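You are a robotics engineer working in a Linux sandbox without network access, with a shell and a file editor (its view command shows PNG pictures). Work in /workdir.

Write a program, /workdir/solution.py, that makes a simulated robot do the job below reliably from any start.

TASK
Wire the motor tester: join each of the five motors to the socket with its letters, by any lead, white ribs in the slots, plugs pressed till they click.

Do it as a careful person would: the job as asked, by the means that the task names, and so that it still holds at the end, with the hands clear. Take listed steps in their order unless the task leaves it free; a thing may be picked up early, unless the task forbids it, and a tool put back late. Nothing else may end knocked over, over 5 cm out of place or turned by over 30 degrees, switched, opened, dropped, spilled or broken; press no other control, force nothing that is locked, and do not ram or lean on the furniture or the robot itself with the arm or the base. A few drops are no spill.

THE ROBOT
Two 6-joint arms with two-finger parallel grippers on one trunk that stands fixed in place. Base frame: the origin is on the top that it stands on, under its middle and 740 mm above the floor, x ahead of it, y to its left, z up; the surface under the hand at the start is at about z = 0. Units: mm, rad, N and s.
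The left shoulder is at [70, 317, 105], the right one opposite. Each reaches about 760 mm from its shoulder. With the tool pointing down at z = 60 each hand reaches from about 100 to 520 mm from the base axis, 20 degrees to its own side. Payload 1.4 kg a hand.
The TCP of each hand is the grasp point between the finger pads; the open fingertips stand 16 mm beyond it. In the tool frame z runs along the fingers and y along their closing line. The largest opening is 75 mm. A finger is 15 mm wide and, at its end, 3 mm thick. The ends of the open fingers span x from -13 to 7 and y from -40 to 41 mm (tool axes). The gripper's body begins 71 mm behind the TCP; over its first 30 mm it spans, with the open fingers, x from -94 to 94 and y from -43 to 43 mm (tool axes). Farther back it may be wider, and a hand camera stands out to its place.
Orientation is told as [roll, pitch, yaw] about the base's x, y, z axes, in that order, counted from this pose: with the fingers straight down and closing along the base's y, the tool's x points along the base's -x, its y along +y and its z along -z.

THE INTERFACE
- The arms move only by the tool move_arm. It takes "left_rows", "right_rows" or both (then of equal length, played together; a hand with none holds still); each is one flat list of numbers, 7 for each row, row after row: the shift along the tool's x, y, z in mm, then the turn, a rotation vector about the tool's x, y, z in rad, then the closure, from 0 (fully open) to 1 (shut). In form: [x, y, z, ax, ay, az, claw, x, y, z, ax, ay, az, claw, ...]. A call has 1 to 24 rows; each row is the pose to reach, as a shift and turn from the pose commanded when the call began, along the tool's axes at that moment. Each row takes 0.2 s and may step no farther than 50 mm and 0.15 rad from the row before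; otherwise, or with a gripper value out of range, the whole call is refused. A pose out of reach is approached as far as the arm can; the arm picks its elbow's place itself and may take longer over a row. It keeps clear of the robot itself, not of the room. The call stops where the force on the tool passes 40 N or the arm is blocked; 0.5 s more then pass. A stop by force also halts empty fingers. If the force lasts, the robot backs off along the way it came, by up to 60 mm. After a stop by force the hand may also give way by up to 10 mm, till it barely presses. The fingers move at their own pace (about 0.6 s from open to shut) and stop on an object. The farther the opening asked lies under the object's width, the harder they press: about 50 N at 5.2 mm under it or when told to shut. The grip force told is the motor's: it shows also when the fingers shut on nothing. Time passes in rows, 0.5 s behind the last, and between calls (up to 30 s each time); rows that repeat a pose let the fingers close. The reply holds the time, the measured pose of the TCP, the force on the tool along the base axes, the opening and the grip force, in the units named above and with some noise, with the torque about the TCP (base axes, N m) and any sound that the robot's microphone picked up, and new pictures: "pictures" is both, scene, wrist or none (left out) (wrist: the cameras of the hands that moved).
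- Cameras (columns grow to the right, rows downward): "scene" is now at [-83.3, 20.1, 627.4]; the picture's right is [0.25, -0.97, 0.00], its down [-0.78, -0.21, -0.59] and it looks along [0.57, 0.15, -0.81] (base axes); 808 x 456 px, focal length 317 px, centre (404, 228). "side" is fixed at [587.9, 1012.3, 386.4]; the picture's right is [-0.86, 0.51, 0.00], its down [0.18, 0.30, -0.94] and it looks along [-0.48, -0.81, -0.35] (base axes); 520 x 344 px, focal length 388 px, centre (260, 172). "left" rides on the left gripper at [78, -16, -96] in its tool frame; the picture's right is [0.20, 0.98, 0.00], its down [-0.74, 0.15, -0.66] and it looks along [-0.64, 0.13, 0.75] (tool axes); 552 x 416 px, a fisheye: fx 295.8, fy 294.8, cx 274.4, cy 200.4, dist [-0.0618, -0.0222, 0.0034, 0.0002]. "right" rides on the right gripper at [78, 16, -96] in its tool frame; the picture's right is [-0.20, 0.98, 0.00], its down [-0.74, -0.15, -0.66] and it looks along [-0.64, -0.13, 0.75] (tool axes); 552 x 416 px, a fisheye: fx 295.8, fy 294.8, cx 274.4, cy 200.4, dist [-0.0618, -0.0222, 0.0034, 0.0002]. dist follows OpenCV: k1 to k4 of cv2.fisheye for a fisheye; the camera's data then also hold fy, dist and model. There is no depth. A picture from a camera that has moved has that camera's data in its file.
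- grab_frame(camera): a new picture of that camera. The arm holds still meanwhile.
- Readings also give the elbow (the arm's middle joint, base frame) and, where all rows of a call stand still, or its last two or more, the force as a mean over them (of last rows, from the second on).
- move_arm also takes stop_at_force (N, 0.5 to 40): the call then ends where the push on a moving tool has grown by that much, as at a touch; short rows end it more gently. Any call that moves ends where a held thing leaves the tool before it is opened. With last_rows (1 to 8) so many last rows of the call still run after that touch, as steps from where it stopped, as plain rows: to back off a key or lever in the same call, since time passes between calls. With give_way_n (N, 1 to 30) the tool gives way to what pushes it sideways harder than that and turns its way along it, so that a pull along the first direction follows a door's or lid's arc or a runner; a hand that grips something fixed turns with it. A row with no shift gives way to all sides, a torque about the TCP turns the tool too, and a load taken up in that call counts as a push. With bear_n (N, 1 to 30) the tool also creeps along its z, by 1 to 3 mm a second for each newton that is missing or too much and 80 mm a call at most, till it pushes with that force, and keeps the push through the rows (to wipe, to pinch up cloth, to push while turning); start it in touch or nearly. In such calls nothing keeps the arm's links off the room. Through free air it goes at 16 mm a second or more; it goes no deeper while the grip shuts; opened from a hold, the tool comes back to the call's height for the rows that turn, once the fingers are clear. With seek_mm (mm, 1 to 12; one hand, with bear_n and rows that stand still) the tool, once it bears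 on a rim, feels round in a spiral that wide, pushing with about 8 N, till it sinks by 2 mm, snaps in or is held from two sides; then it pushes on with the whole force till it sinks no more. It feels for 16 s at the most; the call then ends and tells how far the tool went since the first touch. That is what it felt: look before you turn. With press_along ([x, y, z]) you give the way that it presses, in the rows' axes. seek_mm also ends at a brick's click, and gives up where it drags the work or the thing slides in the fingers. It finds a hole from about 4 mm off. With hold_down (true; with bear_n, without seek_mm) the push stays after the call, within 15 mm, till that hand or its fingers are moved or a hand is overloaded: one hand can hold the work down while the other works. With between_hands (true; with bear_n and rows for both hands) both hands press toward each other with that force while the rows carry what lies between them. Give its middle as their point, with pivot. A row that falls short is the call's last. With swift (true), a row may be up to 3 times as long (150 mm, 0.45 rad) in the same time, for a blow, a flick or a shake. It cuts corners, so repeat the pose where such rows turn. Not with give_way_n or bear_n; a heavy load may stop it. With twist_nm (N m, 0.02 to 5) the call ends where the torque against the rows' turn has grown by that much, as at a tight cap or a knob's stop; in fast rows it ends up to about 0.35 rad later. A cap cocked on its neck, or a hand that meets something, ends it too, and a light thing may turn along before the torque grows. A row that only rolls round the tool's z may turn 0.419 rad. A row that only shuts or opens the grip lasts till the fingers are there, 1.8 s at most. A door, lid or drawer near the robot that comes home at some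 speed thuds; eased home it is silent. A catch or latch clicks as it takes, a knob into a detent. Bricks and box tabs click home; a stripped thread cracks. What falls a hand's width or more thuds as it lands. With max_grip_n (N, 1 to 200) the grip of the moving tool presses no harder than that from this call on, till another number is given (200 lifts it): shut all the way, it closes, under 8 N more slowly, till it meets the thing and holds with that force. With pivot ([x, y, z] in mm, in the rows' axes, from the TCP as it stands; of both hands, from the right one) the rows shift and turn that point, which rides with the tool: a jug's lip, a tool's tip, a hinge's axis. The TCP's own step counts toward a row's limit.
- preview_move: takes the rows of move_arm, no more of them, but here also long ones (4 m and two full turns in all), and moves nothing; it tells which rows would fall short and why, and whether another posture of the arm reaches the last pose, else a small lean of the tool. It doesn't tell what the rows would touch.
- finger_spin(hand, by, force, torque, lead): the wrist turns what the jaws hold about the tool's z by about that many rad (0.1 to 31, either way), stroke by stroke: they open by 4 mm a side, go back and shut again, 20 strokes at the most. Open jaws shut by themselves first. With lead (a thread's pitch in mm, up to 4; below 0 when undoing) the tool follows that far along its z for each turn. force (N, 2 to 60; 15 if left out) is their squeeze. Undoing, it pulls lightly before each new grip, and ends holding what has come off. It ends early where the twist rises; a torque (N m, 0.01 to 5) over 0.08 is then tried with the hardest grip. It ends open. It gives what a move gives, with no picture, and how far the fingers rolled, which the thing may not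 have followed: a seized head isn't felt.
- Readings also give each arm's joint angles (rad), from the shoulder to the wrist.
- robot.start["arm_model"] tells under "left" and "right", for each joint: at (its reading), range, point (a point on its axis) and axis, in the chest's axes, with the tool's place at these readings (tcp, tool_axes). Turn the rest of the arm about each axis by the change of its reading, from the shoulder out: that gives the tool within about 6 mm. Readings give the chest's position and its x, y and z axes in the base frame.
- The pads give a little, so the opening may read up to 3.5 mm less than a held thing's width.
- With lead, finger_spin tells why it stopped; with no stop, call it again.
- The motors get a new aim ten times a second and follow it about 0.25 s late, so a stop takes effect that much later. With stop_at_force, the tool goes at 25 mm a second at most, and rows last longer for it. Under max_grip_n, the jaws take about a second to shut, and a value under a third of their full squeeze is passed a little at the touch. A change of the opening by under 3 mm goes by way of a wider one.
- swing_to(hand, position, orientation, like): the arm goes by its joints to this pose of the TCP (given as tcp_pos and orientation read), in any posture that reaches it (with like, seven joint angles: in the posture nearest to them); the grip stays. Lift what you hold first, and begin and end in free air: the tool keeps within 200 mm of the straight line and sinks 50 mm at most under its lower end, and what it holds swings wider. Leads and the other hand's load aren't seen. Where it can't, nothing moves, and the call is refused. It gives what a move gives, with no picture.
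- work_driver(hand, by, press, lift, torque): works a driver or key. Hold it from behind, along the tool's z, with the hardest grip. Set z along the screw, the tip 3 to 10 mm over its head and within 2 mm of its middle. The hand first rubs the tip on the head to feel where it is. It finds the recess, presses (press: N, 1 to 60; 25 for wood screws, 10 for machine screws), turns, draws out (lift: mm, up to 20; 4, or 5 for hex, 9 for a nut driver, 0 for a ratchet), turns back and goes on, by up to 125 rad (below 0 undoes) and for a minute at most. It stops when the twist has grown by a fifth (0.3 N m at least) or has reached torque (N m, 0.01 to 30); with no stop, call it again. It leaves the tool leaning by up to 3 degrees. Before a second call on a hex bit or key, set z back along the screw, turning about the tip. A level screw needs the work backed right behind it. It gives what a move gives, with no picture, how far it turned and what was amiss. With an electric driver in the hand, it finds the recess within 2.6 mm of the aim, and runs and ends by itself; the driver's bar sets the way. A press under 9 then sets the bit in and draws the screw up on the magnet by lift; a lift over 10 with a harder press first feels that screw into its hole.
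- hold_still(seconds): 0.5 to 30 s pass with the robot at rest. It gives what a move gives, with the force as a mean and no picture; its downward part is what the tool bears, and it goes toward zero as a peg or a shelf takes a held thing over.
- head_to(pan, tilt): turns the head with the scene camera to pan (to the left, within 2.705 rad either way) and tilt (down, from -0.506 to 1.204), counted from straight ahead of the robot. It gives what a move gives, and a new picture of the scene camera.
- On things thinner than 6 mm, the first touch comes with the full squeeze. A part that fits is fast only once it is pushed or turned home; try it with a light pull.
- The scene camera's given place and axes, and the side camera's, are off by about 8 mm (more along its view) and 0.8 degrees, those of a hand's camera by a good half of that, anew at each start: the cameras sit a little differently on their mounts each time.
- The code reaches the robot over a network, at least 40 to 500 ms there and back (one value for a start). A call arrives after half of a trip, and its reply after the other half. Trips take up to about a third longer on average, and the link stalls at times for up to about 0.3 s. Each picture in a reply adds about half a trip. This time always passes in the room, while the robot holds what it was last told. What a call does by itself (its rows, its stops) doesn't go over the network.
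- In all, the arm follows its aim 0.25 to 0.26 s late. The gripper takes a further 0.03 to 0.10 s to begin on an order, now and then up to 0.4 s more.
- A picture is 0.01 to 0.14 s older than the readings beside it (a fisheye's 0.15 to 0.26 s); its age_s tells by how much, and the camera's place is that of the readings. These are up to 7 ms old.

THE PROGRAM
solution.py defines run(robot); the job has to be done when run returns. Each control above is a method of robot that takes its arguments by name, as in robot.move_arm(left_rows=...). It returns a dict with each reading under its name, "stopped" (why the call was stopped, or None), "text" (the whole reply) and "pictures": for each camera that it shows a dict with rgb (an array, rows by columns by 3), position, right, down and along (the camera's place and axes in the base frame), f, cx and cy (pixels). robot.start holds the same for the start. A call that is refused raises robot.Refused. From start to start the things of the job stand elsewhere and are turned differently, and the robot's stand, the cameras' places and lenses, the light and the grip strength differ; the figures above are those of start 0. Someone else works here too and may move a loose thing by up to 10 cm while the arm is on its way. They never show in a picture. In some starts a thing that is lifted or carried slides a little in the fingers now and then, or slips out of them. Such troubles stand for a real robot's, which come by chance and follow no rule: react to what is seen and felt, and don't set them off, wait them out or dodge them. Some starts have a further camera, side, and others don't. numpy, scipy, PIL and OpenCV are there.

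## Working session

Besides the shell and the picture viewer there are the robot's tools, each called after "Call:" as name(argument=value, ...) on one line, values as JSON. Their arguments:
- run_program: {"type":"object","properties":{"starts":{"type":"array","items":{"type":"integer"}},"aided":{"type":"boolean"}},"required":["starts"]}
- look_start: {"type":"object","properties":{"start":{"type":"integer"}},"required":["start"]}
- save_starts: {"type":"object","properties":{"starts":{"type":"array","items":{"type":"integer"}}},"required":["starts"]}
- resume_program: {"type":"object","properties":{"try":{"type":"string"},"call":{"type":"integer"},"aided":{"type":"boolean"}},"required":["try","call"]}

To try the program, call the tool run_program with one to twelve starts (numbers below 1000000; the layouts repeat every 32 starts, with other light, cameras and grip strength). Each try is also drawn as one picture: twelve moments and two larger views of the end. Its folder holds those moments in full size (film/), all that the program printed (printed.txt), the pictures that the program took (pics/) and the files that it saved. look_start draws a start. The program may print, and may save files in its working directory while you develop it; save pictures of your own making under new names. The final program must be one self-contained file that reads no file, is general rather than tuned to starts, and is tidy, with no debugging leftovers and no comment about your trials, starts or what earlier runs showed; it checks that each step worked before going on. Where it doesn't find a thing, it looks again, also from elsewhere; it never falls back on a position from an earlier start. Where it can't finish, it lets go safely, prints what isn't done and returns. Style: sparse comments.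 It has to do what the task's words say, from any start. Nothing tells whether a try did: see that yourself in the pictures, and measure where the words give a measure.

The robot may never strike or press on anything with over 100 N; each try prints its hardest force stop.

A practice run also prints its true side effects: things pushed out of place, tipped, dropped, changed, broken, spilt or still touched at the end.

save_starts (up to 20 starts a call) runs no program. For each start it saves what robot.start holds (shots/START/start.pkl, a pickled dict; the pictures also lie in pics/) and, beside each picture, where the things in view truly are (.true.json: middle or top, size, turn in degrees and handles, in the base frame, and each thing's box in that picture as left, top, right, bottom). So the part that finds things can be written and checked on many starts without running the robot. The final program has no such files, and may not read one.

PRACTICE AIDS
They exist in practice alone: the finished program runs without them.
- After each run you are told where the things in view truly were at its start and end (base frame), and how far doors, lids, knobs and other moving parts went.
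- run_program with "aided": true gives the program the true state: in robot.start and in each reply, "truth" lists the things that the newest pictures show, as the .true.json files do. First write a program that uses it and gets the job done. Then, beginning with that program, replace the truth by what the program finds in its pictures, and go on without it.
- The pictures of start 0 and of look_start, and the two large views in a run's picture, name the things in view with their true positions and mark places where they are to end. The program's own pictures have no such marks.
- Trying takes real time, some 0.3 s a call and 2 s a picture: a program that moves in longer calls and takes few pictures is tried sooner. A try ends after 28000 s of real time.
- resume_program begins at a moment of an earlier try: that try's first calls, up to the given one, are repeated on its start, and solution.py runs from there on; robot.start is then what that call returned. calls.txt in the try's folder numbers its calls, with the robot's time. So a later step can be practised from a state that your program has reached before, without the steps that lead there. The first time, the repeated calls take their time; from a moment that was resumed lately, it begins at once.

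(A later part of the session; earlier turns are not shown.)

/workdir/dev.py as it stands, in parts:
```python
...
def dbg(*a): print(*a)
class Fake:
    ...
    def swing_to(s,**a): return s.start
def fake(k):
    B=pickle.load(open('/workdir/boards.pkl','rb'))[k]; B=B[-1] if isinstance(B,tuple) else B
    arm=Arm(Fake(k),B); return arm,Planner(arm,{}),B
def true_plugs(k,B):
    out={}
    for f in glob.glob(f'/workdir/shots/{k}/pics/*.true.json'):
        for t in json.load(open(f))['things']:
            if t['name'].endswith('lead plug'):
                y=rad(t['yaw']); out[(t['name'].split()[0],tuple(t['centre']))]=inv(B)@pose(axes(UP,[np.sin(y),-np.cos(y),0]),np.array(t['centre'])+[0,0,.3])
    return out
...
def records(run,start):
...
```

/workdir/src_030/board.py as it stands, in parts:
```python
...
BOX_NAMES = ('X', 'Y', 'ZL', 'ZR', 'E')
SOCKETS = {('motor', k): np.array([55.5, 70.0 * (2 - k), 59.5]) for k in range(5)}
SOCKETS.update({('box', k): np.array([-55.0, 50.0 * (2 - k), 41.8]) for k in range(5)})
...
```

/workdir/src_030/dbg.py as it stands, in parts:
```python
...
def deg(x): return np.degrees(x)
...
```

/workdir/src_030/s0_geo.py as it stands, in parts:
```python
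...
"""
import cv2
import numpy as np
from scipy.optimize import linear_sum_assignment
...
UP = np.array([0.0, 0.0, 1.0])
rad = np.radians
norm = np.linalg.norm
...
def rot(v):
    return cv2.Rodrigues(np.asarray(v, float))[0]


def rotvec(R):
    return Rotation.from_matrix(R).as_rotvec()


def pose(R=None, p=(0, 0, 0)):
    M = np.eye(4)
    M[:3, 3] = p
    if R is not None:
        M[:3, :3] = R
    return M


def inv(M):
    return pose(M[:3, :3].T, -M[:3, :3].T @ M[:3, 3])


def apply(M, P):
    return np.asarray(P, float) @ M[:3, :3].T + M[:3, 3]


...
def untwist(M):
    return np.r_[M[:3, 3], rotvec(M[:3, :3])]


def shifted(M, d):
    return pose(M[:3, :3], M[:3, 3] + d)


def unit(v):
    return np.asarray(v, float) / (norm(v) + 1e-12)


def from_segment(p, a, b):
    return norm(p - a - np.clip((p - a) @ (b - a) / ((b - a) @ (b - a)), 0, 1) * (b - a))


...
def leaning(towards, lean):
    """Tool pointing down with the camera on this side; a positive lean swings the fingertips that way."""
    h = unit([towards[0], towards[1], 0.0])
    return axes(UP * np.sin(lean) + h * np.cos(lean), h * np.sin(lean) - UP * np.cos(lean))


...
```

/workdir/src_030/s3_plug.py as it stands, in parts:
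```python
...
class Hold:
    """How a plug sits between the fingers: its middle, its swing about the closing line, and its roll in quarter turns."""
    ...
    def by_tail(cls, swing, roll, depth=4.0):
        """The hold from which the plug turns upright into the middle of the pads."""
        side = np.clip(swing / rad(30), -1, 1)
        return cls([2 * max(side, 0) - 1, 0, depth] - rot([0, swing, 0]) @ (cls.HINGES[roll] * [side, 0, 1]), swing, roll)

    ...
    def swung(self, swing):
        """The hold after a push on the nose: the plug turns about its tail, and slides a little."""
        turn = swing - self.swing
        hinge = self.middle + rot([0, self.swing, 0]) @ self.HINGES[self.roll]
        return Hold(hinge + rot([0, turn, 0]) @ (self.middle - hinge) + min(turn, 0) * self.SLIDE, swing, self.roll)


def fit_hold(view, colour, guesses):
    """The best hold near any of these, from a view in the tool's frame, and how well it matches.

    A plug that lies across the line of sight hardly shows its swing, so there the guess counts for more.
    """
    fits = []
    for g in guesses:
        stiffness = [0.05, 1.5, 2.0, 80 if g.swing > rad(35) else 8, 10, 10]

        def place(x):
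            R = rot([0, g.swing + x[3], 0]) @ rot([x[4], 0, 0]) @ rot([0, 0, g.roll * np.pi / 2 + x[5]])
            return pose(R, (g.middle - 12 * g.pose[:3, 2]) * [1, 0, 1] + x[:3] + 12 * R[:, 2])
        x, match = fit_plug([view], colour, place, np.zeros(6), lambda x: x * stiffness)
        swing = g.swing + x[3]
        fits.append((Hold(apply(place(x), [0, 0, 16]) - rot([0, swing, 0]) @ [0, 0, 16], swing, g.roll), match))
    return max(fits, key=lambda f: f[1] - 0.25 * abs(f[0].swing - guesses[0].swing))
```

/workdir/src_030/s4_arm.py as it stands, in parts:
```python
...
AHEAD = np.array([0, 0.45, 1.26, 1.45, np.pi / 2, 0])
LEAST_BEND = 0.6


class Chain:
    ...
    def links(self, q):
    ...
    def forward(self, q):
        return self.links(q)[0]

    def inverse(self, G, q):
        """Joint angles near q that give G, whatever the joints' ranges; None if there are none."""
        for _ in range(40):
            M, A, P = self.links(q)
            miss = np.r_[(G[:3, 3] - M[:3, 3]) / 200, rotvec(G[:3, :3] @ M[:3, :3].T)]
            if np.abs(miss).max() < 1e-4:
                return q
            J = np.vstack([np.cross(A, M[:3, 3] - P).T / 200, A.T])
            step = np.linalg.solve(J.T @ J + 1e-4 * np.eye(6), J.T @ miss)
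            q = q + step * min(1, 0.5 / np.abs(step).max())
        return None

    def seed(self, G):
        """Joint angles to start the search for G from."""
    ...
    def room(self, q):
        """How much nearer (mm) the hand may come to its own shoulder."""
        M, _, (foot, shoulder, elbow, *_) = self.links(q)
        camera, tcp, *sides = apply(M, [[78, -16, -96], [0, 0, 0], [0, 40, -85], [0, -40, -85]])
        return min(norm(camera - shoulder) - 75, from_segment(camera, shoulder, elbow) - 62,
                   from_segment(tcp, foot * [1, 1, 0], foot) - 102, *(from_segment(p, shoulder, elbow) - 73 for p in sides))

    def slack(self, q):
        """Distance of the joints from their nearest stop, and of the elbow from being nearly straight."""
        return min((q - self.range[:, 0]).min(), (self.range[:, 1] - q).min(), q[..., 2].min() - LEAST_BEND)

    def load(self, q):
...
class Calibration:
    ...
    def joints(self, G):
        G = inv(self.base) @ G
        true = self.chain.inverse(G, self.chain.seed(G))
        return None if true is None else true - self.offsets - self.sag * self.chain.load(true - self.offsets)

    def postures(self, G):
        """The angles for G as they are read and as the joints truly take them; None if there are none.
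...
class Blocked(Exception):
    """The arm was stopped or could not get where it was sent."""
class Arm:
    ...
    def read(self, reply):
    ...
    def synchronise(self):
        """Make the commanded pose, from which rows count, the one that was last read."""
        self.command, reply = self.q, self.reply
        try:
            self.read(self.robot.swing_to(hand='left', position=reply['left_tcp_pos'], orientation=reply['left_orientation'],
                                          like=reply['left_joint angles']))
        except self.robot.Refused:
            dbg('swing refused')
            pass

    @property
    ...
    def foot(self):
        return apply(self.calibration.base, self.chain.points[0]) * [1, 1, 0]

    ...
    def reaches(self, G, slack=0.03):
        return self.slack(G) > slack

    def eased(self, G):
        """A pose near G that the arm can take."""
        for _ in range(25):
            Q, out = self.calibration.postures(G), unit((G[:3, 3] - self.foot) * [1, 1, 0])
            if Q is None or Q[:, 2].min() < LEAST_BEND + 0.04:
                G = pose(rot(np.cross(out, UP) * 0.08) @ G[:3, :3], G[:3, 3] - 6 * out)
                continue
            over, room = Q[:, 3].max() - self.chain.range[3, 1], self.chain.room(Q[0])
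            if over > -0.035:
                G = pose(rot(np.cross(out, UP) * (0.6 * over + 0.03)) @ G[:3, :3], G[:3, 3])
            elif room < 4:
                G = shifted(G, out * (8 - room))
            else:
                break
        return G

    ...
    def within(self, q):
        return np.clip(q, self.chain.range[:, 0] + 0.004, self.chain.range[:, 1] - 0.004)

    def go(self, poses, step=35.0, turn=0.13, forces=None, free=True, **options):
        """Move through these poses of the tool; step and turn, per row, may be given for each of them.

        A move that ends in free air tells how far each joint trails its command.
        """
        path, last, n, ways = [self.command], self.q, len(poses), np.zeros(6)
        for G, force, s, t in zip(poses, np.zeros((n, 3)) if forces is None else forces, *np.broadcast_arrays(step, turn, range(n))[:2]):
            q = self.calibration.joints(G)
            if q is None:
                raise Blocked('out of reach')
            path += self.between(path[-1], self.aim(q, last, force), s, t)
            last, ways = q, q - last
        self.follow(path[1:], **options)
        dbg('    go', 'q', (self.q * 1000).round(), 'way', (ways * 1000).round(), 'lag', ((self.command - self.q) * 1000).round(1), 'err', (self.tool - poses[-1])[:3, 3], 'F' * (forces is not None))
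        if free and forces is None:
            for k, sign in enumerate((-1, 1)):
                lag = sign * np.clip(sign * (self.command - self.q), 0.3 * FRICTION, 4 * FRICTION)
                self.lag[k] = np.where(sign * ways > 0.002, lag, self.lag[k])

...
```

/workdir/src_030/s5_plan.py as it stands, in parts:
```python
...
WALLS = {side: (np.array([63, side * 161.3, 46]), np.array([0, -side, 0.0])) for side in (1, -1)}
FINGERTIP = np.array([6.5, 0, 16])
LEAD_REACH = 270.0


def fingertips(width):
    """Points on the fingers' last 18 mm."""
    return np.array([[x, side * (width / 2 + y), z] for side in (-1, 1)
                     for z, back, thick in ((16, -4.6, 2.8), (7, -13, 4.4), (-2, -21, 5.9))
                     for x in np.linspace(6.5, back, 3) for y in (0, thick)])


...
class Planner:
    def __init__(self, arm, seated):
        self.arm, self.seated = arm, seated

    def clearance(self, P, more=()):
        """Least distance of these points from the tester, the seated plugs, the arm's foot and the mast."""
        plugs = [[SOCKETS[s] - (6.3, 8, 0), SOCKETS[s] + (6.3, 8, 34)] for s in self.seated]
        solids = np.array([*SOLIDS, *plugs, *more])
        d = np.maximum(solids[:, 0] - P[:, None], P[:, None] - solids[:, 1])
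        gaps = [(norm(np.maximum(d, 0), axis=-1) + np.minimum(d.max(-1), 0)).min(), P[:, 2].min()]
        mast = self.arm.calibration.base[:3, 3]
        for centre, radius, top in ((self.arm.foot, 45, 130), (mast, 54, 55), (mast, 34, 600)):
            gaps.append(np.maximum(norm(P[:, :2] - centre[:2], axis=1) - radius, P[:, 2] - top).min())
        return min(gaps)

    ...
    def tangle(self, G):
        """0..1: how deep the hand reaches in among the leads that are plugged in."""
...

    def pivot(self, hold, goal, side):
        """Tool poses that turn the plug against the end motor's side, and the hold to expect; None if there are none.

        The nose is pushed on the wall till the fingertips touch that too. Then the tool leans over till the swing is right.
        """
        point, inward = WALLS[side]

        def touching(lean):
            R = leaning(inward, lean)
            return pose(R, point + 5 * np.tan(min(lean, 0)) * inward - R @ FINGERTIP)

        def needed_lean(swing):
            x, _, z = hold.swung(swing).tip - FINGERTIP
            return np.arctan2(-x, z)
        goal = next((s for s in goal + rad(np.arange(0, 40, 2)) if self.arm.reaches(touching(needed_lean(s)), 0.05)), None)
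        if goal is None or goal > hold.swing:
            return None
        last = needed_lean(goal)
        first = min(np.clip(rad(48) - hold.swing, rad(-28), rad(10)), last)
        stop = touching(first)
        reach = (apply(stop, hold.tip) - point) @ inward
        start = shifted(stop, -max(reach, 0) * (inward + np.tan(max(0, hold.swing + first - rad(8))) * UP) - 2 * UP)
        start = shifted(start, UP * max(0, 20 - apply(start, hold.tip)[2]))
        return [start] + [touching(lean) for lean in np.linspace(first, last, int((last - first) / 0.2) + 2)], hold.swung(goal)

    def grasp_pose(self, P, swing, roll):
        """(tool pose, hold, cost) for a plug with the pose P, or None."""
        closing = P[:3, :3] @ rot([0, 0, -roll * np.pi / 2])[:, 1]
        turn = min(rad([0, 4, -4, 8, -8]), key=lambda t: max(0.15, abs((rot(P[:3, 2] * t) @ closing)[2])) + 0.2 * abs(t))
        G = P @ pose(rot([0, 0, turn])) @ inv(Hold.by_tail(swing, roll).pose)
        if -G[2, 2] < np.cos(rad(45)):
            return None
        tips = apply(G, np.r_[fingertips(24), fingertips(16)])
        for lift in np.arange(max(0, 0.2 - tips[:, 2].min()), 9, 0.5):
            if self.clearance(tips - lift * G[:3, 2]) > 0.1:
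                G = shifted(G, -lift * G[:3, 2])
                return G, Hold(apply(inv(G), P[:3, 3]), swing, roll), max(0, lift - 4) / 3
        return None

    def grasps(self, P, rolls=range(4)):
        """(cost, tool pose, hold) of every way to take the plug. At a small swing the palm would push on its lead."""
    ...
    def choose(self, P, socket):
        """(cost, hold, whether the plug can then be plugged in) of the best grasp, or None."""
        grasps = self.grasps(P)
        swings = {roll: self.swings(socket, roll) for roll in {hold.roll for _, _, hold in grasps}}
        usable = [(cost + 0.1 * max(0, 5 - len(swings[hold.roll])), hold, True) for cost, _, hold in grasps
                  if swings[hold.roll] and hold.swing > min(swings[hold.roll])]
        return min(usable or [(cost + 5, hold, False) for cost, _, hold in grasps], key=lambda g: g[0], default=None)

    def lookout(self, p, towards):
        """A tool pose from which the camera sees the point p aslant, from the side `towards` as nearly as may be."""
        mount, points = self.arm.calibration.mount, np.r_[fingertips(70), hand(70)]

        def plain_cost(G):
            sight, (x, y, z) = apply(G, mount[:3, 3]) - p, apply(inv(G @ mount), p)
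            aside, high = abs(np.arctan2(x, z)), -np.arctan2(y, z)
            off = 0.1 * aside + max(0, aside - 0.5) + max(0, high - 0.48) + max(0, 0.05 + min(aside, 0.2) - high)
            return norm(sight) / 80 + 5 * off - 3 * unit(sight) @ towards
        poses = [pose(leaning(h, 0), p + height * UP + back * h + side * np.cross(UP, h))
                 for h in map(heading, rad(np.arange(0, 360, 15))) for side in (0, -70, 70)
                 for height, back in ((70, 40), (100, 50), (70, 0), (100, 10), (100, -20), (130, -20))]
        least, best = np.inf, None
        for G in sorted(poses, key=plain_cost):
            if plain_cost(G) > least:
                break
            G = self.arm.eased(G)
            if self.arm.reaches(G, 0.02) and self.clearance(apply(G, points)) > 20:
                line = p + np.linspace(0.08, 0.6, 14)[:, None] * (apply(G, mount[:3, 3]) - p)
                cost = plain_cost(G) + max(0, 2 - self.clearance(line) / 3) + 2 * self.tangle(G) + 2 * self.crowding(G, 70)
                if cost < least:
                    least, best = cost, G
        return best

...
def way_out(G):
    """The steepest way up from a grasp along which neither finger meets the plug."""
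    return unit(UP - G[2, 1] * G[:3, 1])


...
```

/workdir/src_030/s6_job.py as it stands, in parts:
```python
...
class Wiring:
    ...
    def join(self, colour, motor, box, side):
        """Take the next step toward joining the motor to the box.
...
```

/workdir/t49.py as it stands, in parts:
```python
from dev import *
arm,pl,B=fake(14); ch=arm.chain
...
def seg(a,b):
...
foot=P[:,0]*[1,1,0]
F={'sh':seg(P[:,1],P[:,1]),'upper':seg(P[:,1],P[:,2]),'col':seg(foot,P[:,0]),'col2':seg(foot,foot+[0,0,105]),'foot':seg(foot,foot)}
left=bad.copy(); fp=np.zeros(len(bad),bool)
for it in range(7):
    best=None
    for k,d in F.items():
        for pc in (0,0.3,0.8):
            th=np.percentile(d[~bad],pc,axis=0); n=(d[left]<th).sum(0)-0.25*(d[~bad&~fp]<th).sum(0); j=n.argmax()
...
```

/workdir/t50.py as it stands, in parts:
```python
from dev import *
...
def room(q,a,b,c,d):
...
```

```bash
cd /workdir && cat >> t50.py <<'E'
p=(75,66,132,73)
for q,b in D:
    if b and room(q,*p)>8:
        M=ch.forward(q); print(round(room(q,*p)),M[:3,3].round(),'r',round(norm(M[:2,3]-[60,300])),'heel',apply(M,[-94,0,-71]).round(),'cam',apply(M,[78,-16,-96]).round(),'y',M[:3,1].round(1),(q*10).round())
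E
python3 t50.py | tail -n +7
```

```text
16 [167. 387.  20.] r 138 heel [146. 491.  72.] cam [156. 325. 128.] y [-1.  -0.1 -0.3] [-12.  -3.  26.   9.  13.   4.]
14 [124. 422.  30.] r 138 heel [ 86. 499. 111.] cam [192. 360. 114.] y [-0.8 -0.5  0.1] [-12.  -4.  25.  10.  17.  10.]
33 [ 67. 476.  15.] r 176 heel [174. 446.  56.] cam [ 15. 456. 126.] y [0.2 1.  0.1] [-10.  -3.  26.   8.  19. -12.]
34 [148. 148.  15.] r 176 heel [ 44. 119.  61.] cam [190. 191. 124.] y [ 0.3 -0.9  0.1] [ 15.  -3.  26.   8.  18. -13.]
16 [ 46. 446.  60.] r 147 heel [-36. 461. 144.] cam [137. 437. 144.] y [-0.2 -1.  -0. ] [-18.  -5.  25.  11.  17.  11.]
36 [114. 173.  15.] r 138 heel [72. 89. 86.] cam [192. 214. 103.] y [ 0.6 -0.7 -0.4] [ 12.   0.  23.  12.  13. -12.]
25 [130. 139.  20.] r 176 heel [ 30. 128.  82.] cam [187. 196. 115.] y [ 0.3 -0.9  0.2] [ 15.  -6.  27.   8.  17. -13.]
19 [ 13. 439.  30.] r 147 heel [ 91. 501.  93.] cam [-28. 380. 132.] y [-0.6  0.8  0. ] [-16.  -3.  25.  10.  17.  -9.]
20 [ 94. 147.  30.] r 157 heel [192. 194.  76.] cam [ 51. 114. 142.] y [-0.4  0.9 -0. ] [ 8. -4. 26. 10. 13. 12.]
21 [153. 414.  20.] r 147 heel [105. 509.  71.] cam [162. 355. 129.] y [-0.9 -0.3 -0.2] [-14.  -3.  25.   9.  13.   5.]
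23 [ 70. 475.  20.] r 176 heel [146. 423.  93.] cam [-20. 476. 107.] y [0.4 0.9 0.2] [-14.  -6.  27.   9.  15. -18.]
24 [ 31. 435.  30.] r 138 heel [-86. 444.  43.] cam [ 48. 427. 153.] y [-0.1 -1.  -0.2] [-25.   0.  24.  11.  11.   5.]
10 [152. 173.  20.] r 157 heel [211. 247.  91.] cam [ 90. 123. 116.] y [-0.7  0.7 -0.2] [ 6. -6. 27.  9. 15. 14.]
16 [ 58. 419.  30.] r 119 heel [ 33. 518.  89.] cam [138. 382. 118.] y [-0.8 -0.4  0.4] [-14.  -1.  24.  11.  18.   7.]
36 [ 32. 435.  20.] r 138 heel [ 73. 529.  78.] cam [-21. 389. 123.] y [-0.8  0.5 -0.3] [-17.   0.  23.  11.  14.  -8.]
26 [134. 427.  20.] r 147 heel [ 70. 515.  64.] cam [160. 383. 134.] y [-0.8 -0.5 -0.2] [-15.  -2.  25.   9.  13.   6.]
21 [ 85. 426.  30.] r 128 heel [ 41. 528.  70.] cam [111. 386. 145.] y [-0.9 -0.4 -0.1] [-17.  -1.  24.  11.  14.   3.]
22 [107. 161.  15.] r 147 heel [203. 167.  83.] cam [ 35. 129. 112.] y [-0.1  1.   0.1] [10. -3. 25. 10. 16. 11.]
20 [ 92. 453.  15.] r 157 heel [192. 403.  52.] cam [ 48. 461. 131.] y [ 0.5  0.9 -0. ] [ -8.  -2.  26.   9.  19. -12.]
13 [128. 397.  60.] r 119 heel [157. 493. 121.] cam [135. 325. 161.] y [-1.   0.2  0.1] [-10.  -3.  24.  12.  16.   3.]
10 [ 64. 438.  60.] r 138 heel [125. 480. 151.] cam [ -9. 369. 135.] y [-0.6  0.8 -0. ] [-15.  -6.  25.  11.  14.  -9.]
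26 [ 87. 445.  60.] r 147 heel [181. 427. 130.] cam [ 17. 480. 156.] y [ 0.4  0.9 -0.2] [-11.  -2.  23.  13.  15. -15.]
20 [204. 384.  30.] r 166 heel [118. 448.  80.] cam [249. 350. 141.] y [-0.6 -0.8 -0.1] [-10.  -5.  26.   9.  14.  14.]
23 [ 80. 135.  20.] r 166 heel [184. 172.  60.] cam [ 35. 121. 136.] y [-0.3  0.9 -0.1] [ 9. -3. 26.  9. 12. 11.]
22 [  2. 425.  60.] r 138 heel [ 88. 488. 109.] cam [-43. 390. 171.] y [-0.6  0.8 -0.1] [-16.  -2.  24.  12.  17. -10.]
19 [ 55. 476.  15.] r 176 heel [-16. 484. 108.] cam [142. 416.  82.] y [-0.5 -0.8 -0.3] [-17.  -7.  28.   6.  16.   9.]
34 [ 78. 154.  60.] r 147 heel [  8. 115. 146.] cam [173. 171. 139.] y [ 0.2 -0.9 -0.3] [ 15.  -2.  23.  13.  13. -15.]
26 [146. 464.  20.] r 185 heel [ 45. 499.  70.] cam [175. 392. 117.] y [-0.5 -0.7 -0.5] [-17.  -6.  28.   6.  11.   9.]
23 [ 85. 435.  15.] r 138 heel [ 74. 518.  98.] cam [152. 363.  91.] y [-0.9 -0.4  0.2] [-12.  -3.  25.   9.  19.   7.]
8 [106. 440.  60.] r 147 heel [  9. 448. 127.] cam [180. 435. 160.] y [-0.2 -1.  -0.1] [-16.  -6.  25.  11.  15.  14.]
10 [104. 430.  60.] r 138 heel [ 23. 445. 144.] cam [197. 454. 139.] y [-0.  -1.   0.1] [-14.  -4.  24.  13.  17.  17.]
18 [121. 188.  20.] r 128 heel [115. 124. 119.] cam [200. 269.  73.] y [ 0.7 -0.6 -0.4] [  8.  -1.  24.  12.  11. -15.]
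35 [104. 430.  15.] r 138 heel [ 32. 519.  44.] cam [159. 433. 127.] y [-0.7 -0.7  0.2] [-16.   1.  23.  11.  15.   7.]
13 [ 20. 441.  60.] r 147 heel [113. 462. 128.] cam [-45. 394. 156.] y [-0.3  1.   0.1] [-15.  -6.  25.  11.  16. -12.]
9 [ 73. 153.  30.] r 147 heel [154. 120. 108.] cam [  1. 202. 120.] y [ 0.5  0.8 -0.2] [12. -5. 26.  9. 15.  6.]
20 [120. 166.  20.] r 147 heel [ 92.  97. 112.] cam [171. 252.  94.] y [ 0.8 -0.5 -0.2] [ 11.  -3.  25.  10.  13. -11.]
35 [128. 462.  20.] r 176 heel [ 20. 469.  67.] cam [182. 474. 132.] y [-0.1 -1.  -0. ] [-17.  -3.  26.   9.  13.  14.]
```

```bash
cd /workdir && python3 - <<'E'
s=open('t49.py').read()
s=s.replace("left=bad.copy()","for a in (30,60,90):\n    for z in (0,40,80): F[f'pl{a},{z}']=seg(foot+[0,-a,z],foot+[0,a,z])\nleft=bad.copy()").replace("range(7)","range(5)").replace("(0,0.3,0.8)","(0,0.3,0.8,1.5)")
open('t49.py','w').write(s)
E
python3 t49.py | tail -5
```

```text
sh [-30.   0. -50.] 116 111 63
upper [  78.  -16. -120.] 69 49 116
pl60,40 [-30.   0. -50.] 115 9 161
pl90,40 [  0. -40.  10.] 34 5 161
pl60,40 [ -90.   16. -150.] 144 3 161
```

```bash
cd /workdir && python3 - <<'E'
import re
def sub(f,a,b,n=1):
    s=open(f).read(); assert s.count(a)>=1,(f,a); open(f,'w').write(s.replace(a,b) if n==0 else s.replace(a,b,n))
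f='src/s4_arm.py'
sub(f,'''        """How much nearer (mm) the hand may come to its own shoulder."""
        M, _, (foot, shoulder, elbow, *_) = self.links(q)
        camera, tcp, *sides = apply(M, [[78, -16, -96], [0, 0, 0], [0, 40, -85], [0, -40, -85]])
        return min(norm(camera - shoulder) - 75, from_segment(camera, shoulder, elbow) - 62,
                   from_segment(tcp, foot * [1, 1, 0], foot) - 102, *(from_segment(p, shoulder, elbow) - 73 for p in sides))
''','''        """How much nearer (mm) the hand may come to its own arm and that arm's foot."""
        M, _, (base, shoulder, elbow, *_) = self.links(q)
        camera, palm, *sides = apply(M, [[78, -16, -115], [-30, 0, -50], [0, 40, -85], [0, -40, -85]])
        plate = base * [1, 1, 0] + [[0, -60, 40], [0, 60, 40]]
        return min(norm(palm - shoulder) - 117, from_segment(palm, *plate) - 116, from_segment(camera, shoulder, elbow) - 69,
                   *(from_segment(p, shoulder, elbow) - 73 for p in sides))
''')
sub(f,'''        """Distance of the joints from their nearest stop, and of the elbow from being nearly straight."""
        return min((q - self.range[:, 0]).min(), (self.range[:, 1] - q).min(), q[..., 2].min() - LEAST_BEND)
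''','''        """Distance of the joints from their nearest stop, from a nearly straight elbow and from leaning far back."""
        return min((q - self.range[:, 0]).min(), (self.range[:, 1] - q).min(), q[..., 2].min() - LEAST_BEND,
                   q[..., 1].min() + MOST_RECLINE)
''')
sub(f,"LEAST_BEND = 0.6\n","LEAST_BEND, MOST_RECLINE = 0.6, 0.9\n")
sub(f,'''        for _ in range(25):
            Q, out = self.calibration.postures(G), unit((G[:3, 3] - self.foot) * [1, 1, 0])
            if Q is None or Q[:, 2].min() < LEAST_BEND + 0.04:
                G = pose(rot(np.cross(out, UP) * 0.08) @ G[:3, :3], G[:3, 3] - 6 * out)
                continue
            over, room = Q[:, 3].max() - self.chain.range[3, 1], self.chain.room(Q[0])
            if over > -0.035:
''','''        for _ in range(40):
            Q, out = self.calibration.postures(G), unit((G[:3, 3] - self.foot) * [1, 1, 0])
            if (apply(G, [0, 0, -200]) - self.foot) @ out < 300 and (Q is None or Q[:, 1].min() < -0.6):
                G = shifted(G, 10 * out)
                continue
            if Q is None or Q[:, 2].min() < LEAST_BEND + 0.04:
                G = pose(rot(np.cross(out, UP) * 0.08) @ G[:3, :3], G[:3, 3] - 6 * out)
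                continue
            over, room = Q[:, 3].max() - self.chain.range[3, 1], self.chain.room(Q[0])
            if over > -0.035:
''')
sub(f,'''            q = self.calibration.joints(G)
            if q is None:
                raise Blocked('out of reach')
            path +=''','''            q = self.calibration.joints(G)
            if q is None or norm(q - self.within(q)) > 0.1:
                raise Blocked('out of reach')
            path +=''')
sub(f,'''        self.command, reply = self.q, self.reply
        try:
            self.read(self.robot.swing_to(hand='left', position=reply['left_tcp_pos'], orientation=reply['left_orientation'],
                                          like=reply['left_joint angles']))
        except self.robot.Refused:
            dbg('swing refused')
            pass
''','''        self.command, out = self.q, unit((self.chain.forward(self.q)[:3, 3] - self.chain.points[0]) * [1, 1, 0])
        for shift in (0 * UP, 5 * (UP + out), 20 * (UP + out), 50 * UP):
            G = shifted(self.chain.forward(self.q), shift)
            q = self.chain.inverse(G, self.q)
            try:
                self.read(self.robot.swing_to(hand='left', position=G[:3, 3].tolist(), orientation=self.reply['left_orientation'],
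                                              like=self.reply['left_joint angles']))
                self.command = self.q if q is None else q
                return
            except self.robot.Refused:
                dbg('swing refused')
                continue
''')
E
cat > t51.py <<'E'
from dev import *
import time
for k in range(32):
    arm,pl,B=fake(k); T=true_plugs(k,B); out={}
    t=time.time()
    for (c,_),P in T.items():
        ch=pl.choose(P,('motor',0 if P[1,3]>0 else 4)); out.setdefault(c,[]).append(ch and (round(ch[0],1),round(deg(ch[1].swing))))
    print(k,B[:2,3].round(),' '.join(f'{c[0]}:'+','.join(f'{v[0]}/{v[1]}' if v else '-' for v in vs) for c,vs in out.items()),round(time.time()-t,1))
E
python3 t51.py
```

```text
0 [306. 272.] r:0.3/80,0.3/80 b:0.3/80,0.3/80 g:0.3/80,0.3/80 y:0.3/80,0.3/80 o:0.3/80,0.3/85 1.6
1 [304. 258.] r:0.3/80,0.3/80 b:0.3/80,0.3/80 g:0.3/80,0.3/80 y:0.3/80,0.3/80 o:0.3/80,0.3/85 1.7
2 [296. 160.] r:0.3/80,0.3/80 b:0.3/80,0.3/80 g:0.6/80,0.8/85 y:0.3/80,0.3/80 o:0.4/95,0.4/95 2.2
3 [248. 287.] r:0.3/80,0.3/80 b:0.3/80,0.3/80 g:0.3/80,0.3/80 y:-,0.4/95 o:0.3/85,0.3/90 1.8
4 [244. 261.] r:0.3/80,0.3/80 b:0.3/80,0.3/80 g:0.5/85,0.8/85 y:-,0.7/80 o:0.3/80,0.3/80 1.5
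5 [251. 335.] r:0.3/80,0.3/80 b:0.3/80,0.3/80 g:0.3/85,0.3/85 y:0.4/85,0.4/70 o:0.3/80,0.3/80 1.6
6 [299. 330.] r:0.3/80,0.3/80 b:0.3/80,0.3/80 g:0.4/90,1.0/100 y:0.3/80,0.3/80 o:0.3/80,0.3/80 1.8
7 [249. 311.] r:0.3/80,0.3/80 b:0.3/80,0.2/75 g:0.3/80,0.3/80 y:0.3/80,0.3/80 o:0.3/80,0.3/80 1.7
8 [300. 272.] r:0.3/80,0.3/80 b:0.3/80,0.3/80 g:0.3/80,0.3/80 y:0.3/80,0.3/80 o:0.3/80,0.3/80 1.7
9 [294. 278.] r:0.3/80,0.3/80 b:0.3/80,0.3/80 g:0.3/80,0.3/85 y:0.5/100,0.3/80 o:0.3/80,0.3/85 1.6
10 [317. 218.] r:-,0.3/80 b:0.3/80,0.3/80 g:0.3/80,0.3/80 y:-,0.3/80 o:0.3/80,0.3/80 1.4
11 [292. 292.] r:0.3/80,0.3/80 b:0.3/80,0.3/80 g:0.3/85,0.3/85 y:0.3/80,0.3/80 o:0.3/90,0.4/90 1.9
12 [294. 266.] r:0.3/80,0.3/80 b:0.3/80,0.3/80 g:0.3/80,0.3/85 y:0.3/80,0.3/80 o:0.3/80,0.3/80 1.6
13 [302. 274.] r:0.3/80,0.3/80 b:0.3/80,0.3/80 g:0.3/80,0.5/80 y:0.9/95,0.3/80 o:0.3/80,0.3/85 1.6
14 [251. 225.] r:0.3/80,0.3/80 b:0.3/80,0.3/80 g:0.3/80,0.3/80 y:0.3/80,0.3/80 o:0.3/90,0.4/90 1.9
15 [243. 221.] r:0.3/80,0.4/70 b:0.3/80,0.3/80 g:0.3/80,0.3/80 y:0.3/85,0.3/85 o:0.3/80,0.3/80 1.7
16 [318. 260.] r:0.3/80,0.3/80 b:0.3/80,0.3/80 g:0.1/70,0.3/80 y:0.3/80,0.3/80 o:0.3/80,0.3/80 1.6
17 [292. 260.] r:0.3/80,0.3/80 b:0.3/80,0.3/80 g:0.3/80,0.3/80 y:0.7/100,0.3/80 o:0.3/85,0.3/85 1.7
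18 [292. 254.] r:0.3/80,0.3/80 b:0.3/80,0.3/80 g:0.4/90,0.9/95 y:-,0.3/80 o:0.3/85,0.3/85 1.8
19 [300. 258.] r:0.3/80,0.3/80 b:0.3/80,0.3/80 g:0.3/80,0.3/85 y:1.0/100,0.3/80 o:0.3/80,0.3/80 1.7
20 [310. 272.] r:0.3/80,0.3/80 b:0.3/80,0.1/70 g:0.3/80,0.3/80 y:0.9/100,0.3/80 o:0.3/80,0.3/80 1.6
21 [298. 278.] r:0.3/80,0.3/80 b:0.3/80,0.3/80 g:0.6/85,1.0/100 y:1.9/100,0.3/80 o:0.3/80,0.3/80 1.8
22 [298. 280.] r:0.4/70,0.3/80 b:0.3/80,0.3/80 g:0.8/85,1.1/100 y:0.3/80,0.3/80 o:0.3/80,0.3/80 1.8
23 [304. 274.] r:0.3/80,0.3/80 b:0.3/80,0.3/80 g:0.3/90,0.8/90 y:0.3/80,0.3/80 o:0.3/80,0.3/80 1.6
24 [302. 268.] r:0.4/70,0.3/80 b:0.3/80,0.3/80 g:0.3/85,0.3/85 y:0.5/95,0.3/80 o:0.3/80,0.3/85 1.7
25 [296. 264.] r:0.3/80,0.3/80 b:0.3/80,0.3/80 g:0.3/80,0.3/80 y:-,0.7/100 o:0.3/80,0.3/85 1.4
26 [301. 234.] r:0.3/80,0.3/80 b:0.3/80,0.3/80 g:0.3/80,0.3/80 y:0.3/80,0.3/80 o:0.3/80,0.3/80 1.3
27 [312. 284.] r:0.3/80,0.3/80 b:0.3/80,0.3/80 g:0.3/80,0.3/80 y:1.1/95,0.3/80 o:0.3/80,0.3/80 1.4
28 [299. 224.] r:0.3/80,0.3/80 b:0.3/80,0.3/80 g:0.3/80,0.3/80 y:0.3/80,0.3/80 o:0.3/80,0.3/80 1.5
29 [296. 266.] r:1.2/60,0.3/80 b:0.3/80,0.3/80 g:0.3/80,0.3/80 y:0.3/80,0.3/80 o:0.3/80,0.3/85 1.5
30 [293. 320.] r:0.3/80,0.3/80 b:0.3/80,0.3/80 g:0.3/80,0.3/80 y:0.4/95,0.3/80 o:0.3/80,0.3/80 1.6
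31 [296. 278.] r:0.3/80,0.3/80 b:0.3/80,0.3/80 g:0.3/80,0.3/80 y:0.5/100,0.3/80 o:0.3/90,0.4/95 1.7
```

```bash
cd /workdir && cat > ed.py <<'E'
def sub(f,a,b):
    f='/workdir/src/'+f; s=open(f).read(); assert s.count(a)==1,(f,s.count(a),a); open(f,'w').write(s.replace(a,b))
def between(f,a,b,new):
    f='/workdir/src/'+f; s=open(f).read(); assert s.count(a)==1,(f,s.count(a),a); i=s.index(a); j=s.index(b,i+1); open(f,'w').write(s[:i]+new+s[j:])
E
python3 - <<'E'
from ed import *
f='s5_plan.py'
between(f,'    def pivot(','    def lookout(','''    def pivot(self, hold, goal, side):
        """Tool poses that turn the plug against the end motor's side, and the hold to expect; None if there are none.

        The tool rises with the nose on the wall till the fingertips touch that too, and leans over till the swing is right.
        """
        point, inward = WALLS[side]

        def touching(lean):
            R = leaning(inward, lean)
            return pose(R, point + 5 * np.tan(min(lean, 0)) * inward - R @ FINGERTIP)

        def needed_lean(swing):
            x, _, z = hold.swung(swing).tamped().tip - FINGERTIP
            return np.arctan2(-x, z)
        goal = next((s for s in goal + rad(np.arange(0, 40, 2)) if self.arm.reaches(touching(needed_lean(s)), 0.05)), None)
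        if goal is None or goal > hold.swing:
            return None
        last = needed_lean(goal)
        first = min(np.clip(rad(48) - hold.swing, rad(-16), rad(10)), last)
        stop = touching(first)
        reach = max(0, (apply(stop, hold.tip) - point) @ inward)
        rise = min(2 + reach * np.tan(np.clip(hold.swing + first - rad(8), 0, 1.4)), apply(stop, hold.tip)[2] - 17)
        arc = [shifted(stop, (u - 1) * rise * UP + (u ** 2.2 - 1) * reach * inward) for u in (0, 0.35, 0.7, 1)]
        return arc, [touching(lean) for lean in np.linspace(first, last, int((last - first) / 0.2) + 2)[1:]], hold.swung(goal).tamped()

    def grasp_pose(self, P, swing, roll, skew):
        """(tool pose, hold, cost) for a plug with the pose P, or None. The fingers turn the plug by the skew as they shut."""
        closing = P[:3, :3] @ rot([0, 0, -roll * np.pi / 2])[:, 1]
        turn = min(rad([0, 4, -4, 8, -8]), key=lambda t: max(0.15, abs((rot(P[:3, 2] * t) @ closing)[2])) + 0.2 * abs(t))
        G = P @ pose(rot([0, 0, turn])) @ inv(Hold.by_tail(swing, roll).pose)
        if -G[2, 2] < np.cos(rad(45)):
            return None
        middle, G = apply(inv(G), P[:3, 3]), pose(rot(skew * UP) @ G[:3, :3], G[:3, 3])
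        tips = apply(G, np.r_[fingertips(24), fingertips(16)])
        for lift in np.arange(max(0, 0.2 - tips[:, 2].min()), 9, 0.5):
            if self.clearance(tips - lift * G[:3, 2]) > 0.1:
                return shifted(G, -lift * G[:3, 2]), Hold(middle + [0, 0, lift], swing, roll), max(0, lift - 4) / 3
        return None

    def grasp(self, P, roll, swings, turned_from=None):
        """The best way to take the plug with one of these swings, or None. At a small swing the palm would push on its lead."""
        found, best = [], None
        for swing, skew in itertools.product(swings, rad([0, 10, -10, 20, -20] if self.seated else [0])):
            option = self.grasp_pose(P, swing, roll, skew)
            if option:
                G, hold, cost = option
                steep = max(0, np.arccos(-G[2, 2]) - rad(20))
                awkward = min(2 * max(0, rad(65) - abs(swing)), 1.2) + 0.8 * max(0, abs(swing) - rad(65))
                failed = sum(np.exp(-norm(untwist(inv(F) @ G) / np.repeat([25, 0.3], 3))) for F in self.tried)
                cost += awkward + 1.5 * steep + 0.4 * (roll % 2) + 6 * skew ** 2 + failed
                turn = 0 if turned_from is None else norm(rotvec(turned_from[:3, :3].T @ G[:3, :3]))
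                found.append(Grasp(cost + 1.5 * turn, G, hold, skew))
        for option in sorted(found, key=lambda g: g.cost):
            if best and option.cost > best.cost:
                break
            G = option.tool
            crowding = self.crowding(G, 26)
            cost = option.cost + crowding + 3 * max(0, crowding - 0.7) + self.tangle(G)
            if crowding < 1 and not (best and cost > best.cost):
                slack = min(self.arm.slack(G) - 0.03, self.arm.slack(shifted(G, 30 * way_out(G))))
                cost += 10 * max(0, 0.06 - slack)
                if slack > 0 and not (best and cost > best.cost):
                    best = option._replace(cost=cost)
        return best

    def choose(self, P, socket):
        """The best grasp, or None. One from which the plug can't be plugged in costs 5 more."""
        options = []
        for roll in range(4):
            upright = self.swings(socket, roll)
            least = min(upright, default=np.inf)
            for swings, extra in ((SWINGS[SWINGS > least], 0.1 * max(0, 5 - len(upright))), (SWINGS[SWINGS <= least], 5)):
                grasp = self.grasp(P, roll, swings)
                options += [grasp._replace(cost=grasp.cost + extra)] if grasp else []
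        return min(options, key=lambda g: g.cost, default=None)

''')
sub(f,"LEAD_REACH = 270.0\n","LEAD_REACH = 270.0\nSWINGS = rad(np.arange(-110, 101, 5))\nGrasp = namedtuple('Grasp', 'cost tool hold skew')\n")
sub(f,"self.arm, self.seated = arm, seated","self.arm, self.seated, self.tried = arm, seated, []")
sub(f,"SOCKETS[s] + (6.3, 8, 34)] for s in self.seated]","SOCKETS[s] + (6.3, 8, 22)] for s in self.seated]\n        plugs += [[SOCKETS[s] - (8, 8, -22), SOCKETS[s] + (8, 8, 38)] for s in self.seated]")
sub('s0_geo.py',"import cv2\n","import itertools\nfrom collections import namedtuple\n\nimport cv2\n")
f='s3_plug.py'
sub(f,'''

def fit_hold(''','''
    def tamped(self):
        """The hold after the upright plug is pushed up into the middle of the pads."""
        return Hold(self.middle + max(0, self.middle[2] - 20) * np.array([0.15, 0, -1]), self.swing, self.roll)


def fit_hold(''')
sub(f,"f[1] - 0.25 * abs(f[0].swing - guesses[0].swing)","f[1] - 0.12 * abs(f[0].swing - guesses[0].swing)")
E
cat > t52.py <<'E'
from dev import *
import time,re
# recorded second-plug poses
for s in (2,10,0,6,14,3,5,22):
    arm,pl,B=fake(s); R=records('030',s)
    for d in R:
        if d['text'].startswith('plug') and d['colour'] in d['seated'].values() and float(d['text'].split()[1])>0.7:
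            P=d['P']; pl.seated.clear(); pl.seated.update(d['seated']); t=time.time()
            g=pl.choose(P,('box',1 if P[1,3]>0 else 4))
            print(s,d['n'],P[:3,3].round(),P[:3,2].round(1),P[:3,0].round(1),g and (round(g.cost,1),round(deg(g.hold.swing)),g.hold.roll,round(deg(g.skew)),round(pl.crowding(g.tool,26),1)),round(time.time()-t,1))
E
python3 t52.py | sed 's/np.float64//g' | awk 'NR%2==1' | head -50
```

```text
2 23 [-88. 225.   7.] [-1.   0.1 -0.1] [0.1 1.  0. ] ((0.6), 65, 1, 10, (0.0)) 0.5
2 38 [13. 16. 14.] [ 1.  -0.2  0. ] [0.2 1.  0. ] ((6.1), -75, 1, 0, (0.0)) 0.5
2 41 [15. 28. 15.] [ 0.9 -0.3 -0.1] [0.3 0.9 0. ] ((6.6), -65, 1, 10, (0.2)) 0.5
2 73 [ -45. -219.   11.] [-0.9 -0.3  0.2] [-0.3  1.  -0.1] ((6.6), -100, 3, -10, (0.0)) 0.4
2 75 [ -43. -217.   10.] [-1.  -0.2  0. ] [ 0.2 -1.   0.1] ((1.7), 90, 3, -10, (0.0)) 0.4
10 13 [-45. 229.   9.] [-0.9  0.4  0.1] [ 0.4  0.9 -0. ] ((1.7), 100, 1, -10, (0.0)) 0.5
10 40 [ -49. -205.    8.] [-1.  -0.1  0. ] [ 0.  -0.2 -1. ] ((6.2), -110, 0, 10, (0.0)) 0.4
10 75 [-35. 234.  11.] [-0.9  0.4  0.2] [0.4 0.9 0.3] ((2.0), 90, 1, 20, (0.0)) 0.5
10 115 [-17. 260.  10.] [-0.9 -0.4 -0. ] [-0.3  0.7 -0.6] ((1.4), 85, 1, 0, (0.0)) 0.8
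10 117 [-18. 260.  10.] [-0.9 -0.5 -0.1] [-0.3  0.7 -0.6] ((1.5), 85, 1, 0, (0.0)) 0.7
10 171 [-45. 262.  11.] [-0.8  0.6  0.2] [ 0.6  0.8 -0.2] ((0.9), 100, 1, 0, (0.0)) 0.4
0 11 [-40. 235.  10.] [-0.9  0.3  0. ] [0.3 0.8 0.5] ((1.7), 100, 1, -10, (0.0)) 0.4
0 40 [ -42. -226.    8.] [-1.  -0.3  0. ] [ 0.3 -1.   0. ] ((1.4), 70, 3, -20, (0.0)) 0.4
0 49 [ -45. -243.   11.] [-0.9 -0.4  0.2] [-0.4  0.9  0.1] ((1.4), 80, 1, -20, (0.0)) 0.4
0 51 [ -44. -241.    8.] [-0.9 -0.4 -0. ] [-0.1  0.3 -1. ] ((5.3), -85, 0, 0, (0.0)) 0.4
0 59 [  -5. -231.    8.] [-0.9 -0.5 -0. ] [ 0.5 -0.9  0. ] ((1.8), 75, 3, -20, (0.0)) 0.4
0 67 [ -39. -235.   12.] [-0.8 -0.5  0.2] [-0.5  0.9  0.1] ((1.8), 90, 1, -20, (0.0)) 0.4
0 69 [ -37. -233.    8.] [-0.9 -0.4 -0. ] [-0.1  0.3 -0.9] ((5.6), -90, 0, 0, (0.0)) 0.4
0 78 [ -63. -230.    8.] [-0.9 -0.4 -0.1] [-0.   0.3 -1. ] ((5.3), -90, 0, 0, (0.0)) 0.4
0 106 [-45. 236.  11.] [-0.9  0.4  0.2] [0.4 0.9 0.1] ((1.8), 90, 1, 20, (0.0)) 0.4
0 108 [-44. 234.   9.] [-0.9  0.3  0. ] [0.3 0.9 0.3] ((1.5), 100, 1, 0, (0.0)) 0.5
0 161 [-149.  232.   11.] [ 0.7  0.7 -0.3] [-0.7  0.7 -0.2] ((1.5), 55, 3, -20, (0.0)) 0.6
6 10 [-42. 230.  14.] [-0.8  0.5  0.3] [-0.4 -0.9  0.2] ((2.0), 95, 3, 20, (0.0)) 0.4
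6 12 [-40. 226.   8.] [-0.9  0.3 -0. ] [ 0.3  0.9 -0.1] ((1.3), 70, 1, 20, (0.0)) 0.4
6 16 [-41. 227.   8.] [-0.9  0.3 -0. ] [ 0.3  0.9 -0. ] ((1.3), 70, 1, 20, (0.0)) 0.4
6 28 [-48. 240.  11.] [-0.9  0.4  0.2] [0.4 0.9 0.3] ((1.5), 100, 1, -10, (0.0)) 0.4
6 37 [-65. 205.   7.] [-1.   0.2 -0.1] [0.2 1.  0. ] ((1.1), 100, 1, 0, (0.0)) 0.4
6 71 [ -41. -244.   10.] [-0.9 -0.4  0.1] [ 0.4 -0.9  0.1] ((1.5), 100, 3, 10, (0.0)) 0.4
6 111 [-46. 225.  11.] [-0.9  0.3  0.2] [0.3 0.9 0.3] ((2.1), 90, 1, 20, (0.0)) 0.4
6 127 [-53. 199.  12.] [-1.   0.2  0.2] [0.3 0.9 0.4] ((3.6), 100, 1, -10, (0.9)) 0.6
6 141 [-42. 225.  11.] [-0.9  0.3  0.2] [0.4 0.8 0.4] ((2.5), 100, 1, -10, (0.5)) 0.5
6 151 [-42. 244.  11.] [-0.9  0.4  0.2] [0.4 0.8 0.3] ((1.6), 100, 1, -10, (0.0)) 0.4
14 23 [-27. 252.  12.] [-0.8  0.6  0.2] [-0.6 -0.8  0.1] ((1.4), 85, 3, 20, (0.0)) 0.4
14 25 [-26. 250.   8.] [-0.9  0.5 -0. ] [0.5 0.9 0. ] ((1.5), 100, 1, 0, (0.0)) 0.4
14 31 [-41. 285.  10.] [-0.2 -0.9 -0.3] [-0.9  0.3 -0.4] ((0.7), 65, 1, 0, (0.0)) 0.6
14 60 [-32. 210.   8.] [ 0.6  0.8 -0.2] [-0.2  0.  -1. ] ((5.0), -65, 0, 0, (0.0)) 0.5
14 62 [-33. 211.  11.] [ 0.6  0.7 -0.2] [-0.3  0.  -0.9] ((5.0), -65, 0, 0, (0.0)) 0.5
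14 67 [-48. 184.  13.] [-0.6  0.8  0.1] [-0.1  0.1 -1. ] ((6.5), -95, 0, -10, (0.0)) 0.6
14 76 [-59. 198.   9.] [-0.1  1.   0.1] [ 0.2  0.1 -1. ] ((7.9), -110, 0, -20, (0.0)) 0.4
14 78 [-58. 197.   8.] [-0.1  1.   0.1] [-0.3  0.  -0.9] ((7.5), -110, 0, 10, (0.0)) 0.5
14 89 [-75. 235.  13.] [0.1 1.  0.1] [-0.8  0.1 -0.5] ((6.0), -95, 1, 0, (0.0)) 0.4
14 94 [-94. 229.  13.] [-0.7  0.5 -0.4] [-0.5 -0.8 -0. ] ((0.4), 65, 3, 0, (0.0)) 0.4
14 111 [  -3. -218.    9.] [-1.  -0.2 -0.1] [ 0.2 -1.   0. ] ((1.1), 65, 3, -10, (0.0)) 0.4
14 149 [ -20. -230.    9.] [-0.9 -0.4  0.1] [ 0.3 -0.4  0.9] ((8.0), -105, 2, -20, (0.0)) 0.6
3 12 [-46. 238.   9.] [-0.9  0.5  0. ] [ 0.4  0.8 -0.5] ((1.5), 90, 1, 10, (0.0)) 0.3
3 42 [   9. -235.   11.] [-0.9 -0.5  0.2] [ 0.5 -0.9  0.1] ((1.8), 85, 3, -20, (0.0)) 0.4
3 50 [ -27. -267.    9.] [-0.9 -0.5 -0. ] [ 0.5 -0.8 -0.1] ((0.7), 70, 3, -10, (0.0)) 0.3
5 11 [-40. 231.   9.] [-1.   0.3 -0.1] [ 0.3  0.9 -0.4] ((0.7), 70, 1, 10, (0.0)) 0.4
5 13 [-40. 231.   9.] [-1.   0.2 -0.2] [ 0.3  0.9 -0.4] ((0.6), 65, 1, 10, (0.0)) 0.4
5 41 [ -35. -232.    8.] [-0.9 -0.3 -0. ] [ 0.3 -0.9 -0. ] ((1.1), 75, 3, -10, (0.0)) 0.4
```

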